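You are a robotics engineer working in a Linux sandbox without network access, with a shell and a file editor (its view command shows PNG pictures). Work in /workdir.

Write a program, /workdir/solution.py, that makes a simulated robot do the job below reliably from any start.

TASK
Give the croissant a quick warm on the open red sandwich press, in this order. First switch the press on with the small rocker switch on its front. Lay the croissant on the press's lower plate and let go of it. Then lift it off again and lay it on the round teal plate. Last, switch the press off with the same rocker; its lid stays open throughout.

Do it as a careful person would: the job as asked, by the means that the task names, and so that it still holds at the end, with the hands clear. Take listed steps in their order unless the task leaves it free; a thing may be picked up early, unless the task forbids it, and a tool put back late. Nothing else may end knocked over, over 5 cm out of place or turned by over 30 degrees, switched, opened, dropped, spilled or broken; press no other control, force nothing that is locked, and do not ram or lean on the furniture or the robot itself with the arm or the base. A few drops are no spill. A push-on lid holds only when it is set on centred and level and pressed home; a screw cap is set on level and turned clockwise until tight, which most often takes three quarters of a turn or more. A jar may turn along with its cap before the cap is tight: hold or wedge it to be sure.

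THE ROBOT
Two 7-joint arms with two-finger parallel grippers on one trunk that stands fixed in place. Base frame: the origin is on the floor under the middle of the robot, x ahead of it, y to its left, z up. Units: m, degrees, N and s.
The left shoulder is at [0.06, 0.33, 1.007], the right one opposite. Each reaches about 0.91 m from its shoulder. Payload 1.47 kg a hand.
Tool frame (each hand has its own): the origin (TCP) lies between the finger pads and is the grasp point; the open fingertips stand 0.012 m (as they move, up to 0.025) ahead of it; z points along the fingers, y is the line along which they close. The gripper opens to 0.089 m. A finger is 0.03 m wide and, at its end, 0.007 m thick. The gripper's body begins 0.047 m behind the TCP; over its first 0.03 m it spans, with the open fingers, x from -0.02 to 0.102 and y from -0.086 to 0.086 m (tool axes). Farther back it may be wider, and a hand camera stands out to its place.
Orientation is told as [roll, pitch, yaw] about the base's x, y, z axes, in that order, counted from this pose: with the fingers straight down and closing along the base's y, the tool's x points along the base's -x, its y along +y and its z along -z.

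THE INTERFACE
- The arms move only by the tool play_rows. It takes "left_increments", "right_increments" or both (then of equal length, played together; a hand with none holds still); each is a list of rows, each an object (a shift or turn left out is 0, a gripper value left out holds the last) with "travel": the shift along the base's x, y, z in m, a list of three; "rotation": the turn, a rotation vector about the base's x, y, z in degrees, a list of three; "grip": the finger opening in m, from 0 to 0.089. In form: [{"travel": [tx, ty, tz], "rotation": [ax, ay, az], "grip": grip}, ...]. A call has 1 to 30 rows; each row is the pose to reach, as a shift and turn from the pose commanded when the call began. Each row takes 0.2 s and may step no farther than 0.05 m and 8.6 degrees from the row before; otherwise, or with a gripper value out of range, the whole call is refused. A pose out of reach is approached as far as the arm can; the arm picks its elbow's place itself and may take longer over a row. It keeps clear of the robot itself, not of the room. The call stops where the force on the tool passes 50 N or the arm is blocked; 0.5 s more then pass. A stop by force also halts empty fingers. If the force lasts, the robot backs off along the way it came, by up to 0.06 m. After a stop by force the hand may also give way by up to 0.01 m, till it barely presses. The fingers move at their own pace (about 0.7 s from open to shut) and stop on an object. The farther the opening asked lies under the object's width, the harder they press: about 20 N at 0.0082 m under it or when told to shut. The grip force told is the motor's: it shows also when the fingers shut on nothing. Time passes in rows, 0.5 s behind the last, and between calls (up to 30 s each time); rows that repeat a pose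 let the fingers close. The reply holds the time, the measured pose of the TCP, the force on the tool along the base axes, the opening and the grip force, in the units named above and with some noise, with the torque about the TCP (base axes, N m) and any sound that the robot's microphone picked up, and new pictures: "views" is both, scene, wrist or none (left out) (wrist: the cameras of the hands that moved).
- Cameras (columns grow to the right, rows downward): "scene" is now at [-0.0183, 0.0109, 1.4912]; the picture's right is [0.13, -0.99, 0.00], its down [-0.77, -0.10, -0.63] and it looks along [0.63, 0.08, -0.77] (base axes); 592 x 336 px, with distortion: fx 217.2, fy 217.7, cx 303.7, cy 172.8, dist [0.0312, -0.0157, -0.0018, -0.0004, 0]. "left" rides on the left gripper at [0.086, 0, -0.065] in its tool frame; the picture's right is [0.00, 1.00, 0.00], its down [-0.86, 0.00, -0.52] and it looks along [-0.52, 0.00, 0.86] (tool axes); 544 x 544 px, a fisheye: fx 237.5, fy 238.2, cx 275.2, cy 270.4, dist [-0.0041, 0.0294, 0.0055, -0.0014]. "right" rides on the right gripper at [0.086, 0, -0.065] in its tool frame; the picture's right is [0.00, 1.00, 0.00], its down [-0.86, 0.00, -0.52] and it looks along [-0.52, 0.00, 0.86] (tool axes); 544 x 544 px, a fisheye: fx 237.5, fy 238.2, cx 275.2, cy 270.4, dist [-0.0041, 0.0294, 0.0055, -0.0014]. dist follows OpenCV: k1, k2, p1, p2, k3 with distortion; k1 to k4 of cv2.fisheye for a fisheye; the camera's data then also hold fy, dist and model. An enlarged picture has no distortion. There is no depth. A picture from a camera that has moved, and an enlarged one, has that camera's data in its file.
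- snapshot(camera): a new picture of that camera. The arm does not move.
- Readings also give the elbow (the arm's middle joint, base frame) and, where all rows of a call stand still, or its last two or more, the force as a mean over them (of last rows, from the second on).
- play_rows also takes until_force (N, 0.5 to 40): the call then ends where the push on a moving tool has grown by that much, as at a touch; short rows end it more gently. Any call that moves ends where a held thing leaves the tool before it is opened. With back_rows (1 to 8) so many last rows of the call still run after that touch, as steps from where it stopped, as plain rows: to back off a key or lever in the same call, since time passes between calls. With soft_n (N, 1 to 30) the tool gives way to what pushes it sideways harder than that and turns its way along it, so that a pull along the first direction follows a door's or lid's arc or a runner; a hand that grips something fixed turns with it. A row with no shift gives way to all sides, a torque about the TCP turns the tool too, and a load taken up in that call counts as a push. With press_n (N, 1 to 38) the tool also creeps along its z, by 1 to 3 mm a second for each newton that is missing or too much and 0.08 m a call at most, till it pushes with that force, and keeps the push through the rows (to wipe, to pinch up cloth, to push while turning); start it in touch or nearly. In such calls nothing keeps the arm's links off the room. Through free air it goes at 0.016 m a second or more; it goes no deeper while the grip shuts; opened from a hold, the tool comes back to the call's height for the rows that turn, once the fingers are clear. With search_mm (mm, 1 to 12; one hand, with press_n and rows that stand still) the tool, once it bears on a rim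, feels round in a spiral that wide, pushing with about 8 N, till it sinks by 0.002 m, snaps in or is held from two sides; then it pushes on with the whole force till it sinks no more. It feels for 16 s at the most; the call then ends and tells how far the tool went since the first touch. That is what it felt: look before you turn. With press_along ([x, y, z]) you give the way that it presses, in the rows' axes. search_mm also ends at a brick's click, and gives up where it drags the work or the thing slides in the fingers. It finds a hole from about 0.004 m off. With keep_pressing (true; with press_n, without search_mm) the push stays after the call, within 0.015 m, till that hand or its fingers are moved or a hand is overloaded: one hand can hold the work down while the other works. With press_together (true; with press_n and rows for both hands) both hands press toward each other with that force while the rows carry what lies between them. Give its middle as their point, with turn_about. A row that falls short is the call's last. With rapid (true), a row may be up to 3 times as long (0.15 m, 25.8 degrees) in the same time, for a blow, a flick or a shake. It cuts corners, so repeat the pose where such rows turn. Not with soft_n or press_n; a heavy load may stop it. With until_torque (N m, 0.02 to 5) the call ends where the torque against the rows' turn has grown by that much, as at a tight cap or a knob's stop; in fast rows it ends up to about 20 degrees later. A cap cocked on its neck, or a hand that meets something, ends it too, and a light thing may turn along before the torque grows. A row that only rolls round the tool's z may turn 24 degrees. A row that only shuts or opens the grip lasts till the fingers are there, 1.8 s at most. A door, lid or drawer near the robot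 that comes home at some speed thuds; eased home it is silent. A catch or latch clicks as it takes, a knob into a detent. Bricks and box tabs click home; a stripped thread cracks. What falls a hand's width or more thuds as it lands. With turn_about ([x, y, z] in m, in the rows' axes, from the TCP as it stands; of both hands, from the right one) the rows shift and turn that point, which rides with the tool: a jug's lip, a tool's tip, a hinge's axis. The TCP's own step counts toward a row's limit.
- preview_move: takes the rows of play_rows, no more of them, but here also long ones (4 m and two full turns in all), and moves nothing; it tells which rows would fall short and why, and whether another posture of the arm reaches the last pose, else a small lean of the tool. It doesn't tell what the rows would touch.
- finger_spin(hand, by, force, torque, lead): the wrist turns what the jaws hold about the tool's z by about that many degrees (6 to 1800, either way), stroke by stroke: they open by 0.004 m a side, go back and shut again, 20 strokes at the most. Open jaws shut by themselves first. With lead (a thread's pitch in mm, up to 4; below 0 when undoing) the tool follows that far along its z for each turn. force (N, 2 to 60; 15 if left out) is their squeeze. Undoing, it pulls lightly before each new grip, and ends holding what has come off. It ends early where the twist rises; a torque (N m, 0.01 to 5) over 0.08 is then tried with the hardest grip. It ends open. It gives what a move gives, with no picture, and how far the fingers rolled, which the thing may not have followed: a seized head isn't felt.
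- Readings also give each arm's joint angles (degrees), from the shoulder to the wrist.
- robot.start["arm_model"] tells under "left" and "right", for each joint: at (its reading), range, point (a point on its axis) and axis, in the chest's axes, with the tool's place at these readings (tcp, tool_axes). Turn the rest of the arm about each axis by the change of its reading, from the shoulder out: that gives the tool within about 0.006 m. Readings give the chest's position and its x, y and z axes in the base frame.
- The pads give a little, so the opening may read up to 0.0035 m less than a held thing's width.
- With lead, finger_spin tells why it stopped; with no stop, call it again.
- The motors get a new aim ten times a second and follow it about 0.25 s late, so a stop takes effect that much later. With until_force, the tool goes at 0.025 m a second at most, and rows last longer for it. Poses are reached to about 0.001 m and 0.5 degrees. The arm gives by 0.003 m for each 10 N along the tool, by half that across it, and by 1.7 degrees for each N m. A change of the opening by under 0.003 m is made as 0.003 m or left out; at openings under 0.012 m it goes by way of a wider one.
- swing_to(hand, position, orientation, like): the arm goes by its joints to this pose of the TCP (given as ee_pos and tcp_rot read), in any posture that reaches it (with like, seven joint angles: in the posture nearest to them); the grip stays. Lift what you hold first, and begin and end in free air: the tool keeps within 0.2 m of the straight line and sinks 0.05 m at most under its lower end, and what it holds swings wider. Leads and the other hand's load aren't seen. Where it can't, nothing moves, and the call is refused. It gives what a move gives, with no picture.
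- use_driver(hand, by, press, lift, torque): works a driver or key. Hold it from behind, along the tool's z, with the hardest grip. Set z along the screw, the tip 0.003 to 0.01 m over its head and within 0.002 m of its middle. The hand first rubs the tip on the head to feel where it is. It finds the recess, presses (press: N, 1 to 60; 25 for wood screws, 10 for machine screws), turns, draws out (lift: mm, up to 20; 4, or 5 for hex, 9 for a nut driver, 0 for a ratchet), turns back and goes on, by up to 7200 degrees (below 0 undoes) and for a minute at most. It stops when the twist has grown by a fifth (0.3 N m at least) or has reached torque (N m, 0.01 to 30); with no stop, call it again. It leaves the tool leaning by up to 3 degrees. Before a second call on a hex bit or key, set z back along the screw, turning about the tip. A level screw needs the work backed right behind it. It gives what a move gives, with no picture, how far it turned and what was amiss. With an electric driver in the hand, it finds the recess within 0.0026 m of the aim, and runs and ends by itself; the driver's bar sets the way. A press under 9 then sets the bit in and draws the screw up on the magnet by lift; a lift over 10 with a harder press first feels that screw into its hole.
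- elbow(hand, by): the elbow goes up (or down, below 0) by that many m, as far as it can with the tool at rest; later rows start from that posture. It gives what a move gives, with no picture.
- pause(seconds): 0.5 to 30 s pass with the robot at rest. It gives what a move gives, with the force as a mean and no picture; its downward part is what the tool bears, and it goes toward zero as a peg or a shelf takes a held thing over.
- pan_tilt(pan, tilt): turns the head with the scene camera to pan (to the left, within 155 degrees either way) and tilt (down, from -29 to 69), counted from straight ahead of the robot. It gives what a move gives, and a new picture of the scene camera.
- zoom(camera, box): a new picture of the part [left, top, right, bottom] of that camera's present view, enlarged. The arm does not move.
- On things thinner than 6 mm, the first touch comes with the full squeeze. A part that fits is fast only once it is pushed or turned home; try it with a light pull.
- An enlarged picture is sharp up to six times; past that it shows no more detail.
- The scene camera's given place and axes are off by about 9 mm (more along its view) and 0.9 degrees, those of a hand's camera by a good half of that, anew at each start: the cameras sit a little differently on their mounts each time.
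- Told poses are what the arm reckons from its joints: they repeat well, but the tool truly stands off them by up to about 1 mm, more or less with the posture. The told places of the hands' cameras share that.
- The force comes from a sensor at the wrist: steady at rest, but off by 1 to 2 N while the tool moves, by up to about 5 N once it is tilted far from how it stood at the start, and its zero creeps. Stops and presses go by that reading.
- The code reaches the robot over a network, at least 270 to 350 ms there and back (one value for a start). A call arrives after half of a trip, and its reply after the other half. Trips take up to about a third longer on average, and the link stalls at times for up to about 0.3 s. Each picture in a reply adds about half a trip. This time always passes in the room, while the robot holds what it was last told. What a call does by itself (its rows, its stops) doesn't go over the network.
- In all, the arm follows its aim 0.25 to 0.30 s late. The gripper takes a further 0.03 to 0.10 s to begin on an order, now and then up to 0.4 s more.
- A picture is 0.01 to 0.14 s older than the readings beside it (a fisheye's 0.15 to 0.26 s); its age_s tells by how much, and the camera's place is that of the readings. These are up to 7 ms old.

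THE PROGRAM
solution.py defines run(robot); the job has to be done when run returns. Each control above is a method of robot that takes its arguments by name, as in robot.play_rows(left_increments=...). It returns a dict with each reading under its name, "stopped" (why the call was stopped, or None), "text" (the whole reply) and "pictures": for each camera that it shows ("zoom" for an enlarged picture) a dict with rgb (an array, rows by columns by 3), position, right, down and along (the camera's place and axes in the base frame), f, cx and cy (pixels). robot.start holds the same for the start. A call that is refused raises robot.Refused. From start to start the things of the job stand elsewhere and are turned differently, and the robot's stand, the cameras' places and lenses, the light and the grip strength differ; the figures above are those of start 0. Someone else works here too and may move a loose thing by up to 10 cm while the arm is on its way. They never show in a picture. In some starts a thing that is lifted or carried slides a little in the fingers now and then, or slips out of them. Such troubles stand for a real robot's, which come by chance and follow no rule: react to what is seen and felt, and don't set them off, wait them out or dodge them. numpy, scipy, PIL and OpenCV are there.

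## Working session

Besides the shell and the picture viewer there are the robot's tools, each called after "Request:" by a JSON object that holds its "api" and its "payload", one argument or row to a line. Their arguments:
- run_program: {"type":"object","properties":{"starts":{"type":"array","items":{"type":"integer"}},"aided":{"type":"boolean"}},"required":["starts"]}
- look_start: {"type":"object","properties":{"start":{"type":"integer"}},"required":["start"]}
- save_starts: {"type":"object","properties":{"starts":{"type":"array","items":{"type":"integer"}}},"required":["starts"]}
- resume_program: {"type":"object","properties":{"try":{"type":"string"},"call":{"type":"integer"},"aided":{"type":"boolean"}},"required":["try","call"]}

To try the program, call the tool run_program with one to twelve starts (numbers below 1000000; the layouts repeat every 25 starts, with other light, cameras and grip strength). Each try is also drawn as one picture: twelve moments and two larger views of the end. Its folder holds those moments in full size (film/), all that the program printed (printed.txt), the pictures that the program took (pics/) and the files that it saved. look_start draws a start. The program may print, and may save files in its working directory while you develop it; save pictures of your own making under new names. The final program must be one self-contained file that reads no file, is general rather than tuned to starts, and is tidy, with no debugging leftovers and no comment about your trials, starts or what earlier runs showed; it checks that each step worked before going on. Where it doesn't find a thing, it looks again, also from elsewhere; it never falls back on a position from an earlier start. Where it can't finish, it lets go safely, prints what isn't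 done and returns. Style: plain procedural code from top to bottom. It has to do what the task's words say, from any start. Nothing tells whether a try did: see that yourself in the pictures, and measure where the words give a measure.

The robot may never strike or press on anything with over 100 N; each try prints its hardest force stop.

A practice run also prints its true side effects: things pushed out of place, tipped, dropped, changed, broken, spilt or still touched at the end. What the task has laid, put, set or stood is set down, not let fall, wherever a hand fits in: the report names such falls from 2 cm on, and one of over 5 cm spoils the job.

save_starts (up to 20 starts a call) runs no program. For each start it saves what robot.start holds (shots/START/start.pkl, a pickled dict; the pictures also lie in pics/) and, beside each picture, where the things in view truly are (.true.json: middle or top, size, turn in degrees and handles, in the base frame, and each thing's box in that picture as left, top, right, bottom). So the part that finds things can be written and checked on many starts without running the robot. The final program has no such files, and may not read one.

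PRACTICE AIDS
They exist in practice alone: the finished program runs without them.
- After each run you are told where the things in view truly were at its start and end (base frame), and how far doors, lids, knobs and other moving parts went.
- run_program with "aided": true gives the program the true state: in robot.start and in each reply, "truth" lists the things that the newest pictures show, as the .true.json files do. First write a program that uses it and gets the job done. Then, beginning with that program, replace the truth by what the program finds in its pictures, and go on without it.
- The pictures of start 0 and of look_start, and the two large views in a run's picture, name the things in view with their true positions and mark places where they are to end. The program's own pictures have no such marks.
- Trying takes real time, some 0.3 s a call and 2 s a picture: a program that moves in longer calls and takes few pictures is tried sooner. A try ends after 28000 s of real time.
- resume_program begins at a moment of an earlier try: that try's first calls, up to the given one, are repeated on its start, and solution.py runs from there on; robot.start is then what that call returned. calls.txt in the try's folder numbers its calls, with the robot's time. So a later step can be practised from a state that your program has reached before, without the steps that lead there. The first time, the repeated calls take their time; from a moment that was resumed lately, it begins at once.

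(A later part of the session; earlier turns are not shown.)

View /tmp/m715.png

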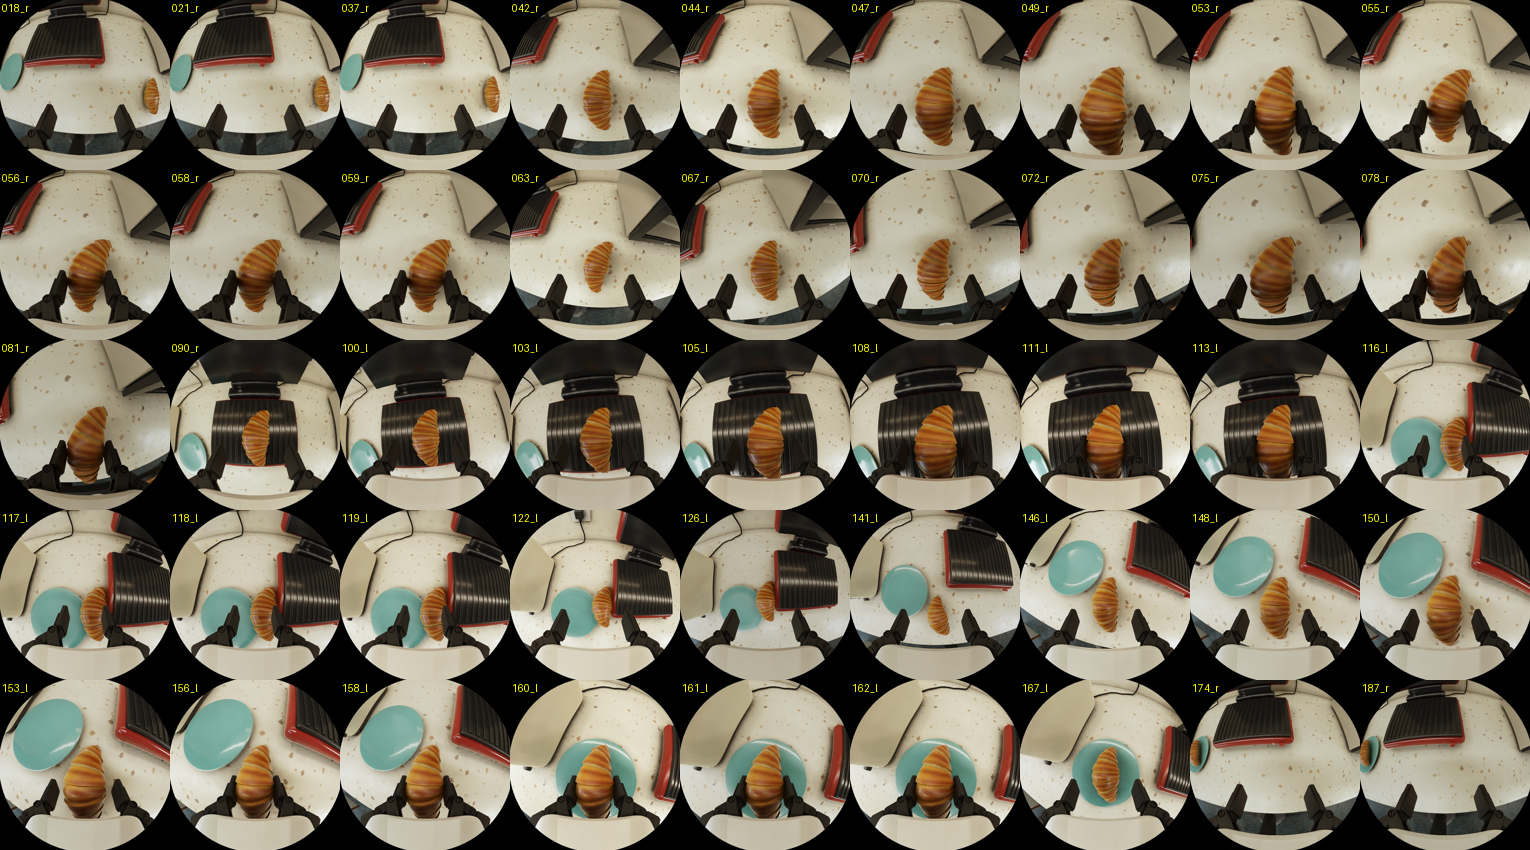

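View /tmp/m719.png

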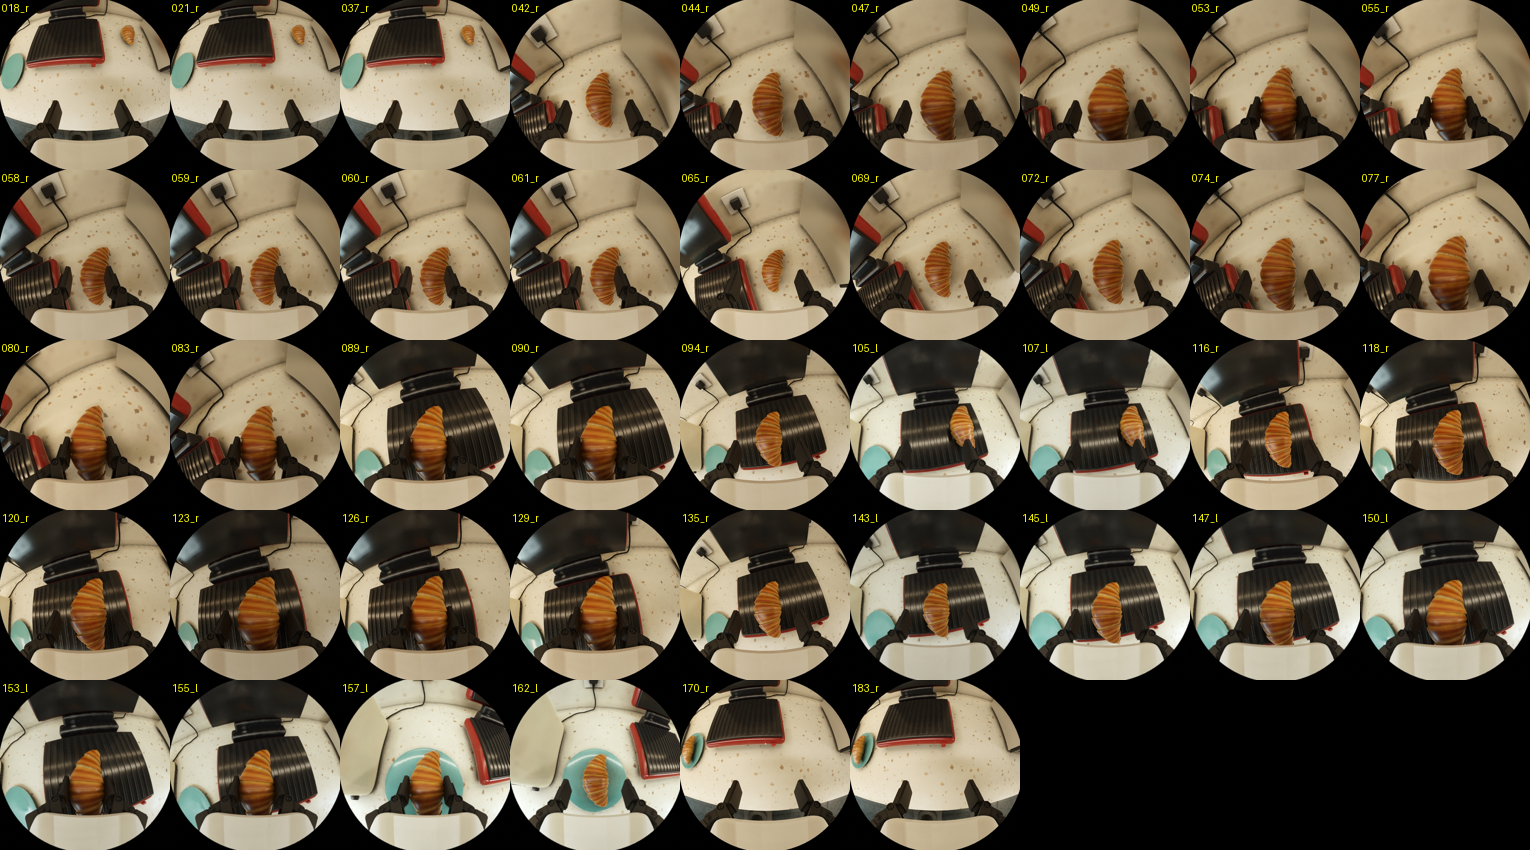

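Request:
{"api": "run_program", "payload": {
  "starts": [700,701,702,703,704,705,706,707,708,709,713,723],
  "aided": false
}}

```text
start 700: the program ran to its end; ended at 200 s after 96 calls; force stops 0; side effects: none; picture: runs/043_start700/film.png
truly, at the start (base frame, m): sandwich press switch middle [0.699, -0.11, 0.928], turned to -7.0 degrees (shut -7.0, open 7.0); croissant middle [0.568, -0.267, 0.927], turned -62.0 degrees; second sandwich press plate top [0.819, 0.0, 0.958], turned -90.0 degrees; teal plate middle [0.695, 0.272, 0.908], turned -5.0 degrees
truly, at the end (base frame, m): sandwich press switch middle [0.699, -0.11, 0.928], turned to -7.0 degrees (shut -7.0, open 7.0); croissant middle [0.69, 0.265, 0.933], turned 0.0 degrees; second sandwich press plate top [0.819, 0.0, 0.958], turned -90.0 degrees; teal plate middle [0.695, 0.272, 0.908], turned -6.0 degrees; toaster browning dial middle [0.672, 0.47, 0.938], turned to 100.0 degrees (shut 0.0, open 250.0); mini oven door middle [0.697, -0.611, 1.043], turned to -0.0 degrees (shut 0.0, open 88.0); toaster cancel button middle [0.675, 0.53, 0.938], slid to -0.0 (shut 0.0, open 0.002)
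truly, parts that move: sandwich press switch turns from -7 (shut) to 7 (open) degrees: -7 at the start, -7 to 7 on the way, -7 at the end; toaster browning dial turns from 0 (shut) to 250 (open) degrees: 100 at the start, 100 to 100 on the way, 100 at the end; toaster cancel button slides from 0 (shut) to 2 (open) mm: -0 at the start, -0 to -0 on the way, -0 at the end; mini oven door turns from 0 (shut) to 88 (open) degrees: -0 at the start, -0 to -0 on the way, -0 at the end; toaster lever slides from 0 (shut) to 76 (open) mm: -0 at the start, -0 to -0 on the way, -0 at the end; sandwich press plate turns from 0 (shut) to 100 (open) degrees: 100 at the start, 100 to 100 on the way, 100 at the end; napkin drawer slides from 0 (shut) to 420 (open) mm: -0 at the start, -0 to -0 on the way, -0 at the end
The croissant was warmed and lies on the teal plate; the press is off.

start 701: the program ran to its end; ended at 210 s after 112 calls; force stops 0; side effects: none; picture: runs/043_start701/film.png
truly, at the start (base frame, m): sandwich press switch middle [0.699, -0.16, 0.928], turned to -7.0 degrees (shut -7.0, open 7.0); croissant middle [0.795, -0.418, 0.927], turned 19.0 degrees; second sandwich press plate top [0.819, -0.05, 0.958], turned -90.0 degrees; teal plate middle [0.708, 0.237, 0.908], turned 10.0 degrees
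truly, at the end (base frame, m): sandwich press switch middle [0.699, -0.16, 0.928], turned to -7.0 degrees (shut -7.0, open 7.0); croissant middle [0.708, 0.238, 0.933], turned 39.0 degrees; second sandwich press plate top [0.819, -0.05, 0.958], turned -90.0 degrees; teal plate middle [0.708, 0.237, 0.908], turned 10.0 degrees; toaster browning dial middle [0.671, 0.42, 0.938], turned to 100.0 degrees (shut 0.0, open 250.0); toaster cancel button middle [0.675, 0.48, 0.938], slid to -0.0 (shut 0.0, open 0.002); mini oven door middle [0.697, -0.661, 1.043], turned to -0.0 degrees (shut 0.0, open 88.0); toaster lever middle [0.781, 0.45, 1.026], slid to -0.0 (shut 0.0, open 0.076)
truly, parts that move: sandwich press switch turns from -7 (shut) to 7 (open) degrees: -7 at the start, -7 to 7 on the way, -7 at the end; toaster browning dial turns from 0 (shut) to 250 (open) degrees: 100 at the start, 100 to 100 on the way, 100 at the end; toaster lever slides from 0 (shut) to 76 (open) mm: -0 at the start, -0 to -0 on the way, -0 at the end; mini oven door turns from 0 (shut) to 88 (open) degrees: -0 at the start, -0 to -0 on the way, -0 at the end; toaster cancel button slides from 0 (shut) to 2 (open) mm: -0 at the start, -0 to -0 on the way, -0 at the end; sandwich press plate turns from 0 (shut) to 100 (open) degrees: 100 at the start, 100 to 100 on the way, 100 at the end; utensil drawer slides from 0 (shut) to 420 (open) mm: 0 at the start, 0 to 0 on the way, 0 at the end; napkin drawer slides from 0 (shut) to 420 (open) mm: -0 at the start, -0 to -0 on the way, -0 at the end
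The croissant was warmed and lies on the teal plate; the press is off.

start 702: the program ran to its end; ended at 196 s after 96 calls; force stops 0; side effects: none; picture: runs/043_start702/film.png
truly, at the start (base frame, m): sandwich press switch middle [0.699, -0.16, 0.928], turned to -7.0 degrees (shut -7.0, open 7.0); croissant middle [0.595, -0.414, 0.927], turned 10.0 degrees; second sandwich press plate top [0.819, -0.05, 0.958], turned -90.0 degrees; teal plate middle [0.796, 0.243, 0.908], turned -99.0 degrees
truly, at the end (base frame, m): sandwich press switch middle [0.699, -0.16, 0.928], turned to -7.0 degrees (shut -7.0, open 7.0); croissant middle [0.793, 0.245, 0.933], turned 10.0 degrees; second sandwich press plate top [0.819, -0.05, 0.958], turned -90.0 degrees; teal plate middle [0.796, 0.243, 0.908], turned -99.0 degrees; toaster browning dial middle [0.671, 0.42, 0.938], turned to 100.0 degrees (shut 0.0, open 250.0); mini oven door middle [0.697, -0.661, 1.043], turned to -0.0 degrees (shut 0.0, open 88.0); toaster lever middle [0.781, 0.45, 1.026], slid to -0.0 (shut 0.0, open 0.076)
truly, parts that move: sandwich press switch turns from -7 (shut) to 7 (open) degrees: -7 at the start, -7 to 7 on the way, -7 at the end; toaster browning dial turns from 0 (shut) to 250 (open) degrees: 100 at the start, 100 to 100 on the way, 100 at the end; toaster lever slides from 0 (shut) to 76 (open) mm: -0 at the start, -0 to -0 on the way, -0 at the end; mini oven door turns from 0 (shut) to 88 (open) degrees: -0 at the start, -0 to -0 on the way, -0 at the end; toaster cancel button slides from 0 (shut) to 2 (open) mm: -0 at the start, -0 to -0 on the way, -0 at the end; sandwich press plate turns from 0 (shut) to 100 (open) degrees: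 100 at the start, 100 to 100 on the way, 100 at the end; utensil drawer slides from 0 (shut) to 420 (open) mm: 0 at the start, 0 to 0 on the way, 0 at the end; napkin drawer slides from 0 (shut) to 420 (open) mm: -0 at the start, -0 to -0 on the way, -0 at the end
The croissant was warmed and lies on the teal plate; the press is off.

start 703: the program ran to its end; ended at 193 s after 92 calls; force stops 0; side effects: none; picture: runs/043_start703/film.png
truly, at the start (base frame, m): sandwich press switch middle [0.699, -0.16, 0.928], turned to -7.0 degrees (shut -7.0, open 7.0); croissant middle [0.606, -0.274, 0.927], turned 58.0 degrees; second sandwich press plate top [0.819, -0.05, 0.958], turned -90.0 degrees; teal plate middle [0.676, 0.249, 0.908], turned 94.0 degrees
truly, at the end (base frame, m): sandwich press switch middle [0.699, -0.16, 0.928], turned to -7.0 degrees (shut -7.0, open 7.0); croissant middle [0.679, 0.249, 0.933], turned 40.0 degrees; second sandwich press plate top [0.819, -0.05, 0.958], turned -90.0 degrees; teal plate middle [0.676, 0.249, 0.908], turned 94.0 degrees; toaster browning dial middle [0.671, 0.42, 0.938], turned to 100.0 degrees (shut 0.0, open 250.0); toaster cancel button middle [0.675, 0.48, 0.938], slid to -0.0 (shut 0.0, open 0.002); mini oven door middle [0.697, -0.661, 1.043], turned to -0.0 degrees (shut 0.0, open 88.0); toaster lever middle [0.781, 0.45, 1.026], slid to -0.0 (shut 0.0, open 0.076)
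truly, parts that move: sandwich press switch turns from -7 (shut) to 7 (open) degrees: -7 at the start, -7 to 7 on the way, -7 at the end; toaster browning dial turns from 0 (shut) to 250 (open) degrees: 100 at the start, 100 to 100 on the way, 100 at the end; toaster cancel button slides from 0 (shut) to 2 (open) mm: -0 at the start, -0 to -0 on the way, -0 at the end; toaster lever slides from 0 (shut) to 76 (open) mm: -0 at the start, -0 to -0 on the way, -0 at the end; mini oven door turns from 0 (shut) to 88 (open) degrees: -0 at the start, -0 to -0 on the way, -0 at the end; sandwich press plate turns from 0 (shut) to 100 (open) degrees: 100 at the start, 100 to 100 on the way, 100 at the end; napkin drawer slides from 0 (shut) to 420 (open) mm: -0 at the start, -0 to -0 on the way, -0 at the end
The croissant was warmed and lies on the teal plate; the press is off.

start 704: the program ran to its end; ended at 197 s after 96 calls; force stops 0; side effects: none; picture: runs/043_start704/film.png
truly, at the start (base frame, m): sandwich press switch middle [0.699, -0.16, 0.928], turned to -7.0 degrees (shut -7.0, open 7.0); croissant middle [0.845, -0.263, 0.927], turned 1.0 degrees; second sandwich press plate top [0.819, -0.05, 0.958], turned -90.0 degrees; teal plate middle [0.777, 0.244, 0.908], turned -173.0 degrees
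truly, at the end (base frame, m): sandwich press switch middle [0.699, -0.16, 0.928], turned to -7.0 degrees (shut -7.0, open 7.0); croissant middle [0.774, 0.247, 0.933], turned 9.0 degrees; second sandwich press plate top [0.819, -0.05, 0.958], turned -90.0 degrees; teal plate middle [0.777, 0.244, 0.908], turned -173.0 degrees; toaster browning dial middle [0.671, 0.42, 0.938], turned to 100.0 degrees (shut 0.0, open 250.0); toaster cancel button middle [0.675, 0.48, 0.938], slid to -0.0 (shut 0.0, open 0.002); mini oven door middle [0.697, -0.661, 1.043], turned to -0.0 degrees (shut 0.0, open 88.0); toaster lever middle [0.781, 0.45, 1.026], slid to -0.0 (shut 0.0, open 0.076)
truly, parts that move: sandwich press switch turns from -7 (shut) to 7 (open) degrees: -7 at the start, -7 to 7 on the way, -7 at the end; toaster browning dial turns from 0 (shut) to 250 (open) degrees: 100 at the start, 100 to 100 on the way, 100 at the end; toaster cancel button slides from 0 (shut) to 2 (open) mm: -0 at the start, -0 to -0 on the way, -0 at the end; toaster lever slides from 0 (shut) to 76 (open) mm: -0 at the start, -0 to -0 on the way, -0 at the end; mini oven door turns from 0 (shut) to 88 (open) degrees: -0 at the start, -0 to -0 on the way, -0 at the end; sandwich press plate turns from 0 (shut) to 100 (open) degrees: 100 at the start, 100 to 100 on the way, 100 at the end; napkin drawer slides from 0 (shut) to 420 (open) mm: -0 at the start, -0 to -0 on the way, -0 at the end
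The croissant was warmed and lies on the teal plate; the press is off.

start 705: the program ran to its end; ended at 186 s after 94 calls; force stops 0; side effects: none; picture: runs/043_start705/film.png
truly, at the start (base frame, m): sandwich press switch middle [0.643, 0.346, 0.928], turned to -7.0 degrees (shut -7.0, open 7.0); croissant middle [0.755, 0.147, 0.927], turned 79.0 degrees; second sandwich press plate top [0.65, 0.508, 0.958], turned -45.0 degrees; teal plate middle [0.438, 0.705, 0.908], turned 46.0 degrees; toaster browning dial middle [0.213, 0.736, 0.938], turned to 100.0 degrees (shut 0.0, open 250.0)
truly, at the end (base frame, m): sandwich press switch middle [0.643, 0.346, 0.928], turned to -7.0 degrees (shut -7.0, open 7.0); croissant middle [0.44, 0.699, 0.933], turned -120.0 degrees; second sandwich press plate top [0.65, 0.508, 0.958], turned -45.0 degrees; teal plate middle [0.438, 0.705, 0.908], turned 46.0 degrees; sandwich press middle [0.662, 0.52, 0.934], turned -45.0 degrees
truly, parts that move: sandwich press switch turns from -7 (shut) to 7 (open) degrees: -7 at the start, -7 to 7 on the way, -7 at the end; toaster browning dial turns from 0 (shut) to 250 (open) degrees: 100 at the start, 100 to 100 on the way, 100 at the end; sandwich press plate turns from 0 (shut) to 100 (open) degrees: 100 at the start, 100 to 100 on the way, 100 at the end; toaster cancel button slides from 0 (shut) to 2 (open) mm: -0 at the start, -0 to -0 on the way, -0 at the end; mini oven door turns from 0 (shut) to 88 (open) degrees: -0 at the start, -0 to -0 on the way, -0 at the end; utensil drawer slides from 0 (shut) to 420 (open) mm: 0 at the start, 0 to 0 on the way, 0 at the end; napkin drawer slides from 0 (shut) to 420 (open)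 mm: -0 at the start, -0 to -0 on the way, -0 at the end
The croissant was warmed and lies on the teal plate; the press is off.

start 706: the program ran to its end; ended at 208 s after 96 calls; force stops 0; side effects: none; picture: runs/043_start706/film.png
truly, at the start (base frame, m): sandwich press switch middle [0.699, -0.16, 0.928], turned to -7.0 degrees (shut -7.0, open 7.0); croissant middle [0.739, -0.414, 0.927], turned 15.0 degrees; second sandwich press plate top [0.819, -0.05, 0.958], turned -90.0 degrees; teal plate middle [0.784, 0.242, 0.908], turned 87.0 degrees
truly, at the end (base frame, m): sandwich press switch middle [0.699, -0.16, 0.928], turned to -7.0 degrees (shut -7.0, open 7.0); croissant middle [0.781, 0.237, 0.933], turned -169.0 degrees; second sandwich press plate top [0.819, -0.05, 0.958], turned -90.0 degrees; teal plate middle [0.784, 0.242, 0.908], turned 87.0 degrees; toaster browning dial middle [0.671, 0.42, 0.938], turned to 100.0 degrees (shut 0.0, open 250.0); toaster cancel button middle [0.675, 0.48, 0.938], slid to -0.0 (shut 0.0, open 0.002); mini oven door middle [0.697, -0.661, 1.043], turned to -0.0 degrees (shut 0.0, open 88.0); toaster lever middle [0.781, 0.45, 1.026], slid to -0.0 (shut 0.0, open 0.076)
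truly, parts that move: sandwich press switch turns from -7 (shut) to 7 (open) degrees: -7 at the start, -7 to 7 on the way, -7 at the end; toaster browning dial turns from 0 (shut) to 250 (open) degrees: 100 at the start, 100 to 100 on the way, 100 at the end; toaster lever slides from 0 (shut) to 76 (open) mm: -0 at the start, -0 to -0 on the way, -0 at the end; mini oven door turns from 0 (shut) to 88 (open) degrees: -0 at the start, -0 to -0 on the way, -0 at the end; toaster cancel button slides from 0 (shut) to 2 (open) mm: -0 at the start, -0 to -0 on the way, -0 at the end; sandwich press plate turns from 0 (shut) to 100 (open) degrees: 100 at the start, 100 to 100 on the way, 100 at the end; utensil drawer slides from 0 (shut) to 420 (open) mm: 0 at the start, 0 to 0 on the way, 0 at the end; napkin drawer slides from 0 (shut) to 420 (open) mm: -0 at the start, -0 to -0 on the way, -0 at the end
The croissant was warmed and lies on the teal plate; the press is off.

start 707: the program ran to its end; ended at 192 s after 95 calls; force stops 0; side effects: none; picture: runs/043_start707/film.png
truly, at the start (base frame, m): sandwich press switch middle [0.699, -0.16, 0.928], turned to -7.0 degrees (shut -7.0, open 7.0); croissant middle [0.644, -0.39, 0.927], turned 175.0 degrees; second sandwich press plate top [0.819, -0.05, 0.958], turned -90.0 degrees; teal plate middle [0.75, 0.23, 0.908], turned 90.0 degrees
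truly, at the end (base frame, m): sandwich press switch middle [0.699, -0.16, 0.928], turned to -7.0 degrees (shut -7.0, open 7.0); croissant middle [0.747, 0.227, 0.933], turned -169.0 degrees; second sandwich press plate top [0.819, -0.05, 0.958], turned -90.0 degrees; teal plate middle [0.75, 0.23, 0.908], turned 90.0 degrees; toaster browning dial middle [0.671, 0.42, 0.938], turned to 100.0 degrees (shut 0.0, open 250.0); toaster cancel button middle [0.675, 0.48, 0.938], slid to -0.0 (shut 0.0, open 0.002); mini oven door middle [0.697, -0.661, 1.043], turned to -0.0 degrees (shut 0.0, open 88.0); toaster lever middle [0.781, 0.45, 1.026], slid to -0.0 (shut 0.0, open 0.076)
truly, parts that move: sandwich press switch turns from -7 (shut) to 7 (open) degrees: -7 at the start, -7 to 7 on the way, -7 at the end; toaster browning dial turns from 0 (shut) to 250 (open) degrees: 100 at the start, 100 to 100 on the way, 100 at the end; toaster cancel button slides from 0 (shut) to 2 (open) mm: -0 at the start, -0 to -0 on the way, -0 at the end; toaster lever slides from 0 (shut) to 76 (open) mm: -0 at the start, -0 to -0 on the way, -0 at the end; mini oven door turns from 0 (shut) to 88 (open) degrees: -0 at the start, -0 to -0 on the way, -0 at the end; sandwich press plate turns from 0 (shut) to 100 (open) degrees: 100 at the start, 100 to 100 on the way, 100 at the end; utensil drawer slides from 0 (shut) to 420 (open) mm: 0 at the start, 0 to 0 on the way, 0 at the end; napkin drawer slides from 0 (shut) to 420 (open) mm: -0 at the start, -0 to -0 on the way, -0 at the end
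The croissant was warmed and lies on the teal plate; the press is off.

start 708: the program ran to its end; ended at 178 s after 90 calls; force stops 0; side effects: none; picture: runs/043_start708/film.png
truly, at the start (base frame, m): sandwich press switch middle [0.699, -0.16, 0.928], turned to -7.0 degrees (shut -7.0, open 7.0); croissant middle [0.641, -0.514, 0.927], turned -104.0 degrees; second sandwich press plate top [0.819, -0.05, 0.958], turned -90.0 degrees; teal plate middle [0.702, 0.239, 0.908], turned -176.0 degrees
truly, at the end (base frame, m): sandwich press switch middle [0.699, -0.16, 0.928], turned to -7.0 degrees (shut -7.0, open 7.0); croissant middle [0.702, 0.242, 0.933], turned -139.0 degrees; second sandwich press plate top [0.819, -0.05, 0.958], turned -90.0 degrees; teal plate middle [0.702, 0.239, 0.908], turned -176.0 degrees; toaster browning dial middle [0.671, 0.42, 0.938], turned to 100.0 degrees (shut 0.0, open 250.0); toaster cancel button middle [0.675, 0.48, 0.938], slid to -0.0 (shut 0.0, open 0.002); mini oven door middle [0.697, -0.661, 1.043], turned to -0.0 degrees (shut 0.0, open 88.0); toaster lever middle [0.781, 0.45, 1.026], slid to -0.0 (shut 0.0, open 0.076)
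truly, parts that move: sandwich press switch turns from -7 (shut) to 7 (open) degrees: -7 at the start, -7 to 7 on the way, -7 at the end; toaster browning dial turns from 0 (shut) to 250 (open) degrees: 100 at the start, 100 to 100 on the way, 100 at the end; toaster lever slides from 0 (shut) to 76 (open) mm: -0 at the start, -0 to -0 on the way, -0 at the end; mini oven door turns from 0 (shut) to 88 (open) degrees: -0 at the start, -0 to -0 on the way, -0 at the end; toaster cancel button slides from 0 (shut) to 2 (open) mm: -0 at the start, -0 to -0 on the way, -0 at the end; sandwich press plate turns from 0 (shut) to 100 (open) degrees: 100 at the start, 100 to 100 on the way, 100 at the end; utensil drawer slides from 0 (shut) to 420 (open) mm: 0 at the start, 0 to 0 on the way, 0 at the end; napkin drawer slides from 0 (shut) to 420 (open) mm: -0 at the start, -0 to -0 on the way, -0 at the end
The croissant was warmed and lies on the teal plate; the press is off.

start 709: the program ran to its end; ended at 194 s after 92 calls; force stops 0; side effects: none; picture: runs/043_start709/film.png
truly, at the start (base frame, m): sandwich press switch middle [0.699, -0.16, 0.928], turned to -7.0 degrees (shut -7.0, open 7.0); croissant middle [0.608, -0.339, 0.927], turned 143.0 degrees; second sandwich press plate top [0.819, -0.05, 0.958], turned -90.0 degrees; teal plate middle [0.664, 0.234, 0.908], turned 75.0 degrees
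truly, at the end (base frame, m): sandwich press switch middle [0.699, -0.16, 0.928], turned to -7.0 degrees (shut -7.0, open 7.0); croissant middle [0.668, 0.233, 0.933], turned -139.0 degrees; second sandwich press plate top [0.819, -0.05, 0.958], turned -90.0 degrees; teal plate middle [0.664, 0.234, 0.908], turned 75.0 degrees; toaster browning dial middle [0.671, 0.42, 0.938], turned to 100.0 degrees (shut 0.0, open 250.0); toaster cancel button middle [0.675, 0.48, 0.938], slid to -0.0 (shut 0.0, open 0.002); mini oven door middle [0.697, -0.661, 1.043], turned to -0.0 degrees (shut 0.0, open 88.0); toaster lever middle [0.781, 0.45, 1.026], slid to -0.0 (shut 0.0, open 0.076)
truly, parts that move: sandwich press switch turns from -7 (shut) to 7 (open) degrees: -7 at the start, -7 to 7 on the way, -7 at the end; toaster browning dial turns from 0 (shut) to 250 (open) degrees: 100 at the start, 100 to 100 on the way, 100 at the end; toaster cancel button slides from 0 (shut) to 2 (open) mm: -0 at the start, -0 to -0 on the way, -0 at the end; toaster lever slides from 0 (shut) to 76 (open) mm: -0 at the start, -0 to -0 on the way, -0 at the end; mini oven door turns from 0 (shut) to 88 (open) degrees: -0 at the start, -0 to -0 on the way, -0 at the end; sandwich press plate turns from 0 (shut) to 100 (open) degrees: 100 at the start, 100 to 100 on the way, 100 at the end; utensil drawer slides from 0 (shut) to 420 (open) mm: 0 at the start, 0 to 0 on the way, 0 at the end; napkin drawer slides from 0 (shut) to 420 (open) mm: -0 at the start, -0 to -0 on the way, -0 at the end
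The croissant was warmed and lies on the teal plate; the press is off.

start 713: the program ran to its end; ended at 196 s after 97 calls; force stops 0; side effects: none; picture: runs/043_start713/film.png
truly, at the start (base frame, m): sandwich press switch middle [0.699, -0.11, 0.928], turned to -7.0 degrees (shut -7.0, open 7.0); croissant middle [0.845, -0.322, 0.927], turned -82.0 degrees; second sandwich press plate top [0.819, 0.0, 0.958], turned -90.0 degrees; teal plate middle [0.593, 0.28, 0.908], turned 101.0 degrees
truly, at the end (base frame, m): sandwich press switch middle [0.699, -0.11, 0.928], turned to -7.0 degrees (shut -7.0, open 7.0); croissant middle [0.596, 0.274, 0.933], turned -10.0 degrees; second sandwich press plate top [0.819, 0.0, 0.958], turned -90.0 degrees; teal plate middle [0.593, 0.28, 0.908], turned 101.0 degrees; toaster browning dial middle [0.671, 0.47, 0.938], turned to 100.0 degrees (shut 0.0, open 250.0); mini oven door middle [0.697, -0.611, 1.043], turned to -0.0 degrees (shut 0.0, open 88.0); toaster cancel button middle [0.675, 0.53, 0.938], slid to -0.0 (shut 0.0, open 0.002)
truly, parts that move: sandwich press switch turns from -7 (shut) to 7 (open) degrees: -7 at the start, -7 to 7 on the way, -7 at the end; toaster browning dial turns from 0 (shut) to 250 (open) degrees: 100 at the start, 100 to 100 on the way, 100 at the end; toaster cancel button slides from 0 (shut) to 2 (open) mm: -0 at the start, -0 to -0 on the way, -0 at the end; mini oven door turns from 0 (shut) to 88 (open) degrees: -0 at the start, -0 to -0 on the way, -0 at the end; toaster lever slides from 0 (shut) to 76 (open) mm: -0 at the start, -0 to -0 on the way, -0 at the end; sandwich press plate turns from 0 (shut) to 100 (open)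 degrees: 100 at the start, 100 to 100 on the way, 100 at the end; utensil drawer slides from 0 (shut) to 420 (open) mm: 0 at the start, 0 to 0 on the way, 0 at the end; napkin drawer slides from 0 (shut) to 420 (open) mm: -0 at the start, -0 to -0 on the way, -0 at the end
The croissant was warmed and lies on the teal plate; the press is off.

start 723: the program ran to its end; ended at 218 s after 109 calls; force stops 0; side effects: none; picture: runs/043_start723/film.png
truly, at the start (base frame, m): sandwich press switch middle [0.699, -0.16, 0.928], turned to -7.0 degrees (shut -7.0, open 7.0); croissant middle [0.632, -0.55, 0.927], turned 90.0 degrees; second sandwich press plate top [0.819, -0.05, 0.958], turned -90.0 degrees; teal plate middle [0.734, 0.229, 0.908], turned -170.0 degrees
truly, at the end (base frame, m): sandwich press switch middle [0.699, -0.16, 0.928], turned to -7.0 degrees (shut -7.0, open 7.0); croissant middle [0.731, 0.227, 0.933], turned -169.0 degrees; second sandwich press plate top [0.819, -0.05, 0.958], turned -90.0 degrees; teal plate middle [0.734, 0.229, 0.908], turned -170.0 degrees; toaster browning dial middle [0.671, 0.42, 0.938], turned to 100.0 degrees (shut 0.0, open 250.0); mini oven door middle [0.697, -0.661, 1.043], turned to -0.0 degrees (shut 0.0, open 88.0); toaster lever middle [0.781, 0.45, 1.026], slid to -0.0 (shut 0.0, open 0.076)
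truly, parts that move: sandwich press switch turns from -7 (shut) to 7 (open) degrees: -7 at the start, -7 to 7 on the way, -7 at the end; toaster browning dial turns from 0 (shut) to 250 (open) degrees: 100 at the start, 100 to 100 on the way, 100 at the end; toaster lever slides from 0 (shut) to 76 (open) mm: -0 at the start, -0 to -0 on the way, -0 at the end; mini oven door turns from 0 (shut) to 88 (open) degrees: -0 at the start, -0 to -0 on the way, -0 at the end; sandwich press plate turns from 0 (shut) to 100 (open) degrees: 100 at the start, 100 to 100 on the way, 100 at the end; toaster cancel button slides from 0 (shut) to 2 (open) mm: -0 at the start, -0 to -0 on the way, -0 at the end; utensil drawer slides from 0 (shut) to 420 (open) mm: 0 at the start, 0 to 0 on the way, 0 at the end; mini oven timer dial turns from 0 (shut) to 270 (open) degrees: 0 at the start, 0 to 0 on the way, 0 at the end
The croissant was warmed and lies on the teal plate; the press is off.
```

```bash
cd /workdir/runs && python3 - <<'E'
from PIL import Image, ImageDraw
import glob,os,re
runs=sorted(glob.glob('042_*')+glob.glob('043_*'),key=lambda r:r[-3:])
w=190; W=Image.new('RGB',(8*w,3*w))
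for i,r in enumerate(runs):
    C=[l.split() for l in open(r+'/calls.txt')]
    k=[j for j in range(1,len(C)) if C[j][3]=='pause' and C[j-1][3]=='snapshot']
    n=sum(c[3] in('snapshot','pan_tilt') for c in C[:k[0]])
    fs=[f for f in sorted(glob.glob(r+'/pics/*.png')) if not os.path.basename(f).startswith('000')]
    im=Image.open(fs[n-1]).convert('RGB').resize((w,w)); ImageDraw.Draw(im).text((2,2),r[-3:],fill='yellow'); W.paste(im,(i%8*w,i//8*w))
    print(r[-3:],len(C),end='; ')
W.save('/tmp/m.png')
rows=[]
w=128; c=12; ims=[]
for s in ('043_start701','043_start723','042_start718','042_start722'):
    fs=sorted(glob.glob(f'{s}/pics/*.png'))[10:-2]
    fs+= [None]*(-len(fs)%c)
    ims+=[(s,f) for f in fs]
W=Image.new('RGB',(c*w,len(ims)//c*w))
for i,(s,f) in enumerate(ims):
    if f:
        im=Image.open(f).convert('RGB').resize((w,w)); ImageDraw.Draw(im).text((2,2),s[-3:]+' '+os.path.basename(f)[:5],fill='yellow'); W.paste(im,(i%c*w,i//c*w))
W.save('/tmp/m2.png')
E
cmp /workdir/solution.py /workdir/dev/final_candidate.py && cmp /workdir/solution.py 043_start723/solution.py && echo same
```

```text
700 96; 701 112; 702 96; 703 92; 704 96; 705 94; 706 96; 707 95; 708 90; 709 92; 710 96; 711 96; 712 90; 713 97; 714 95; 715 159; 716 96; 717 96; 718 99; 719 155; 720 96; 721 93; 722 98; 723 109; same
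```

View /tmp/m.png

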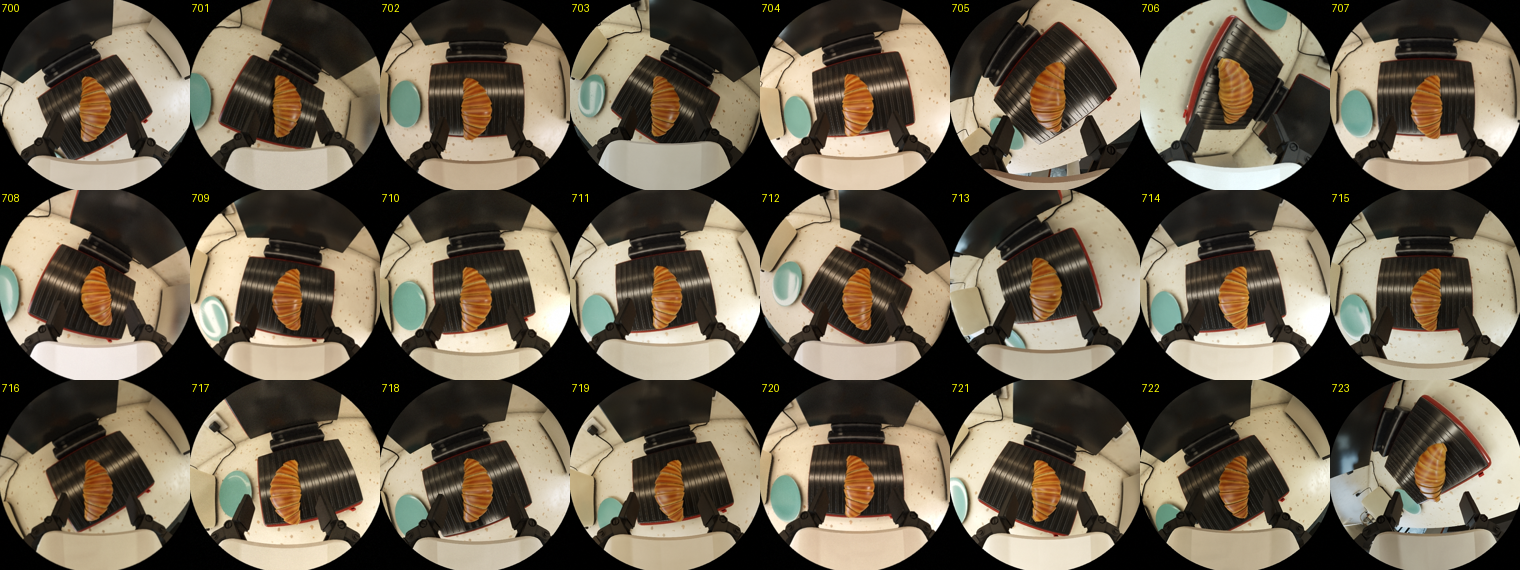

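View /tmp/m2.png

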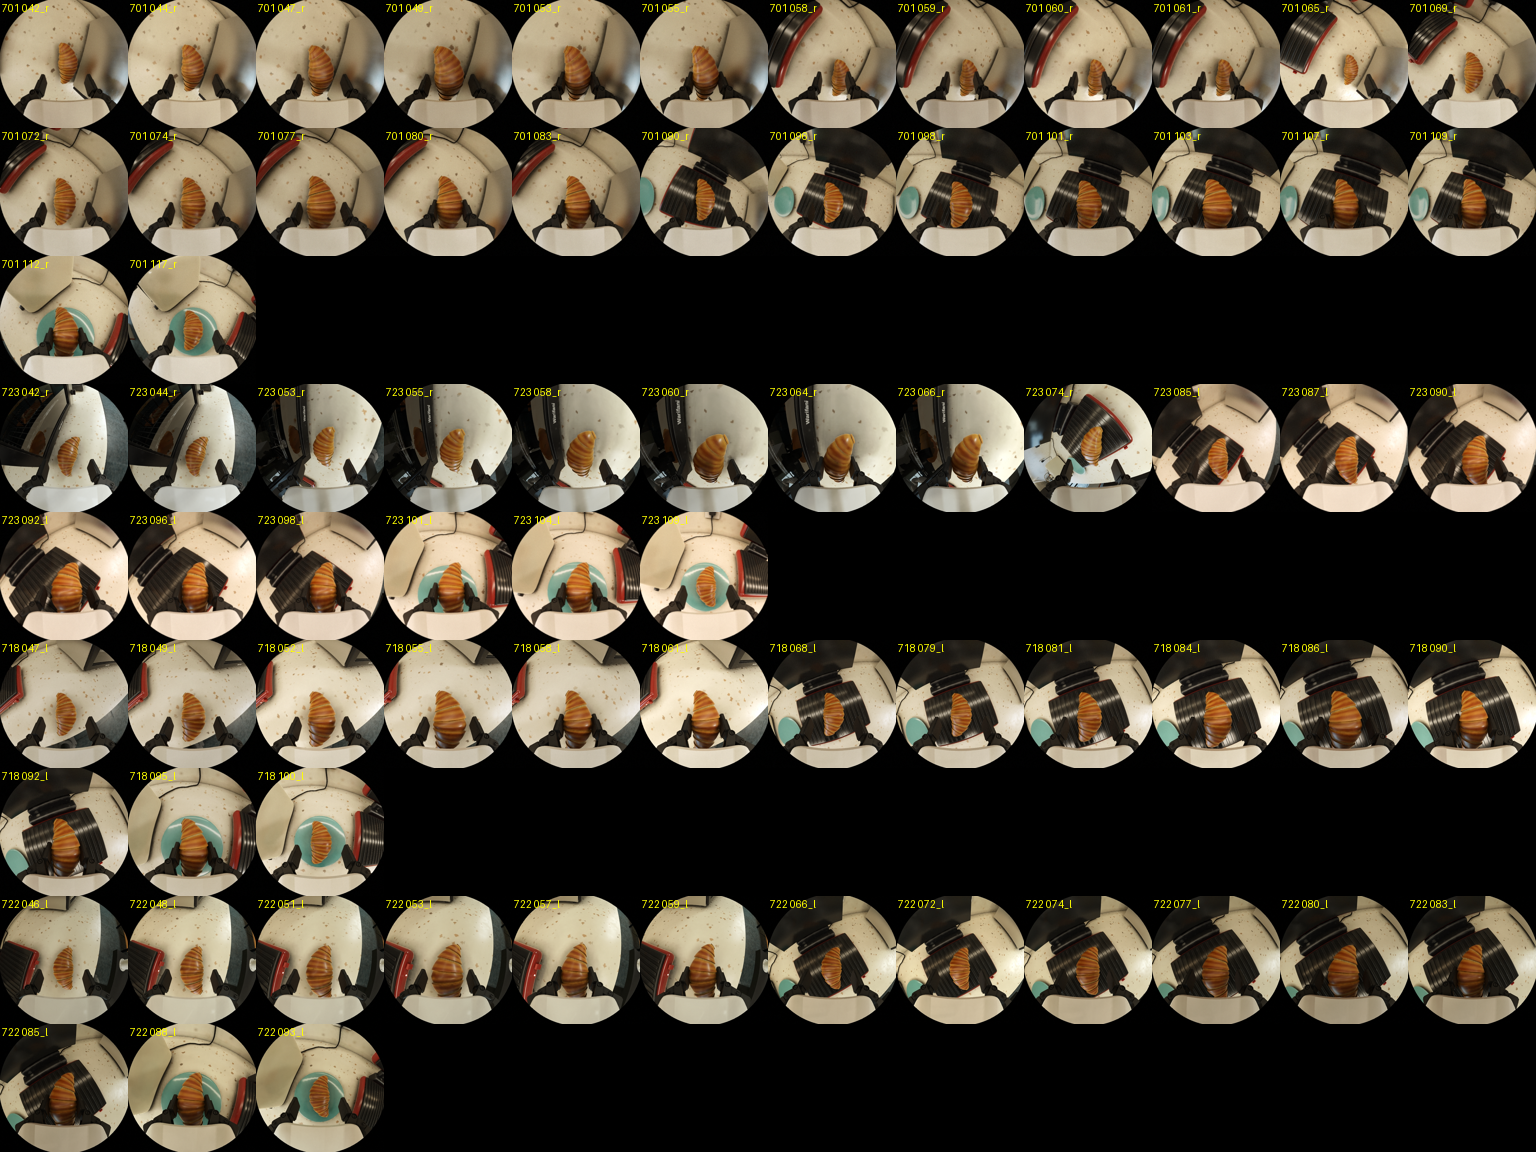

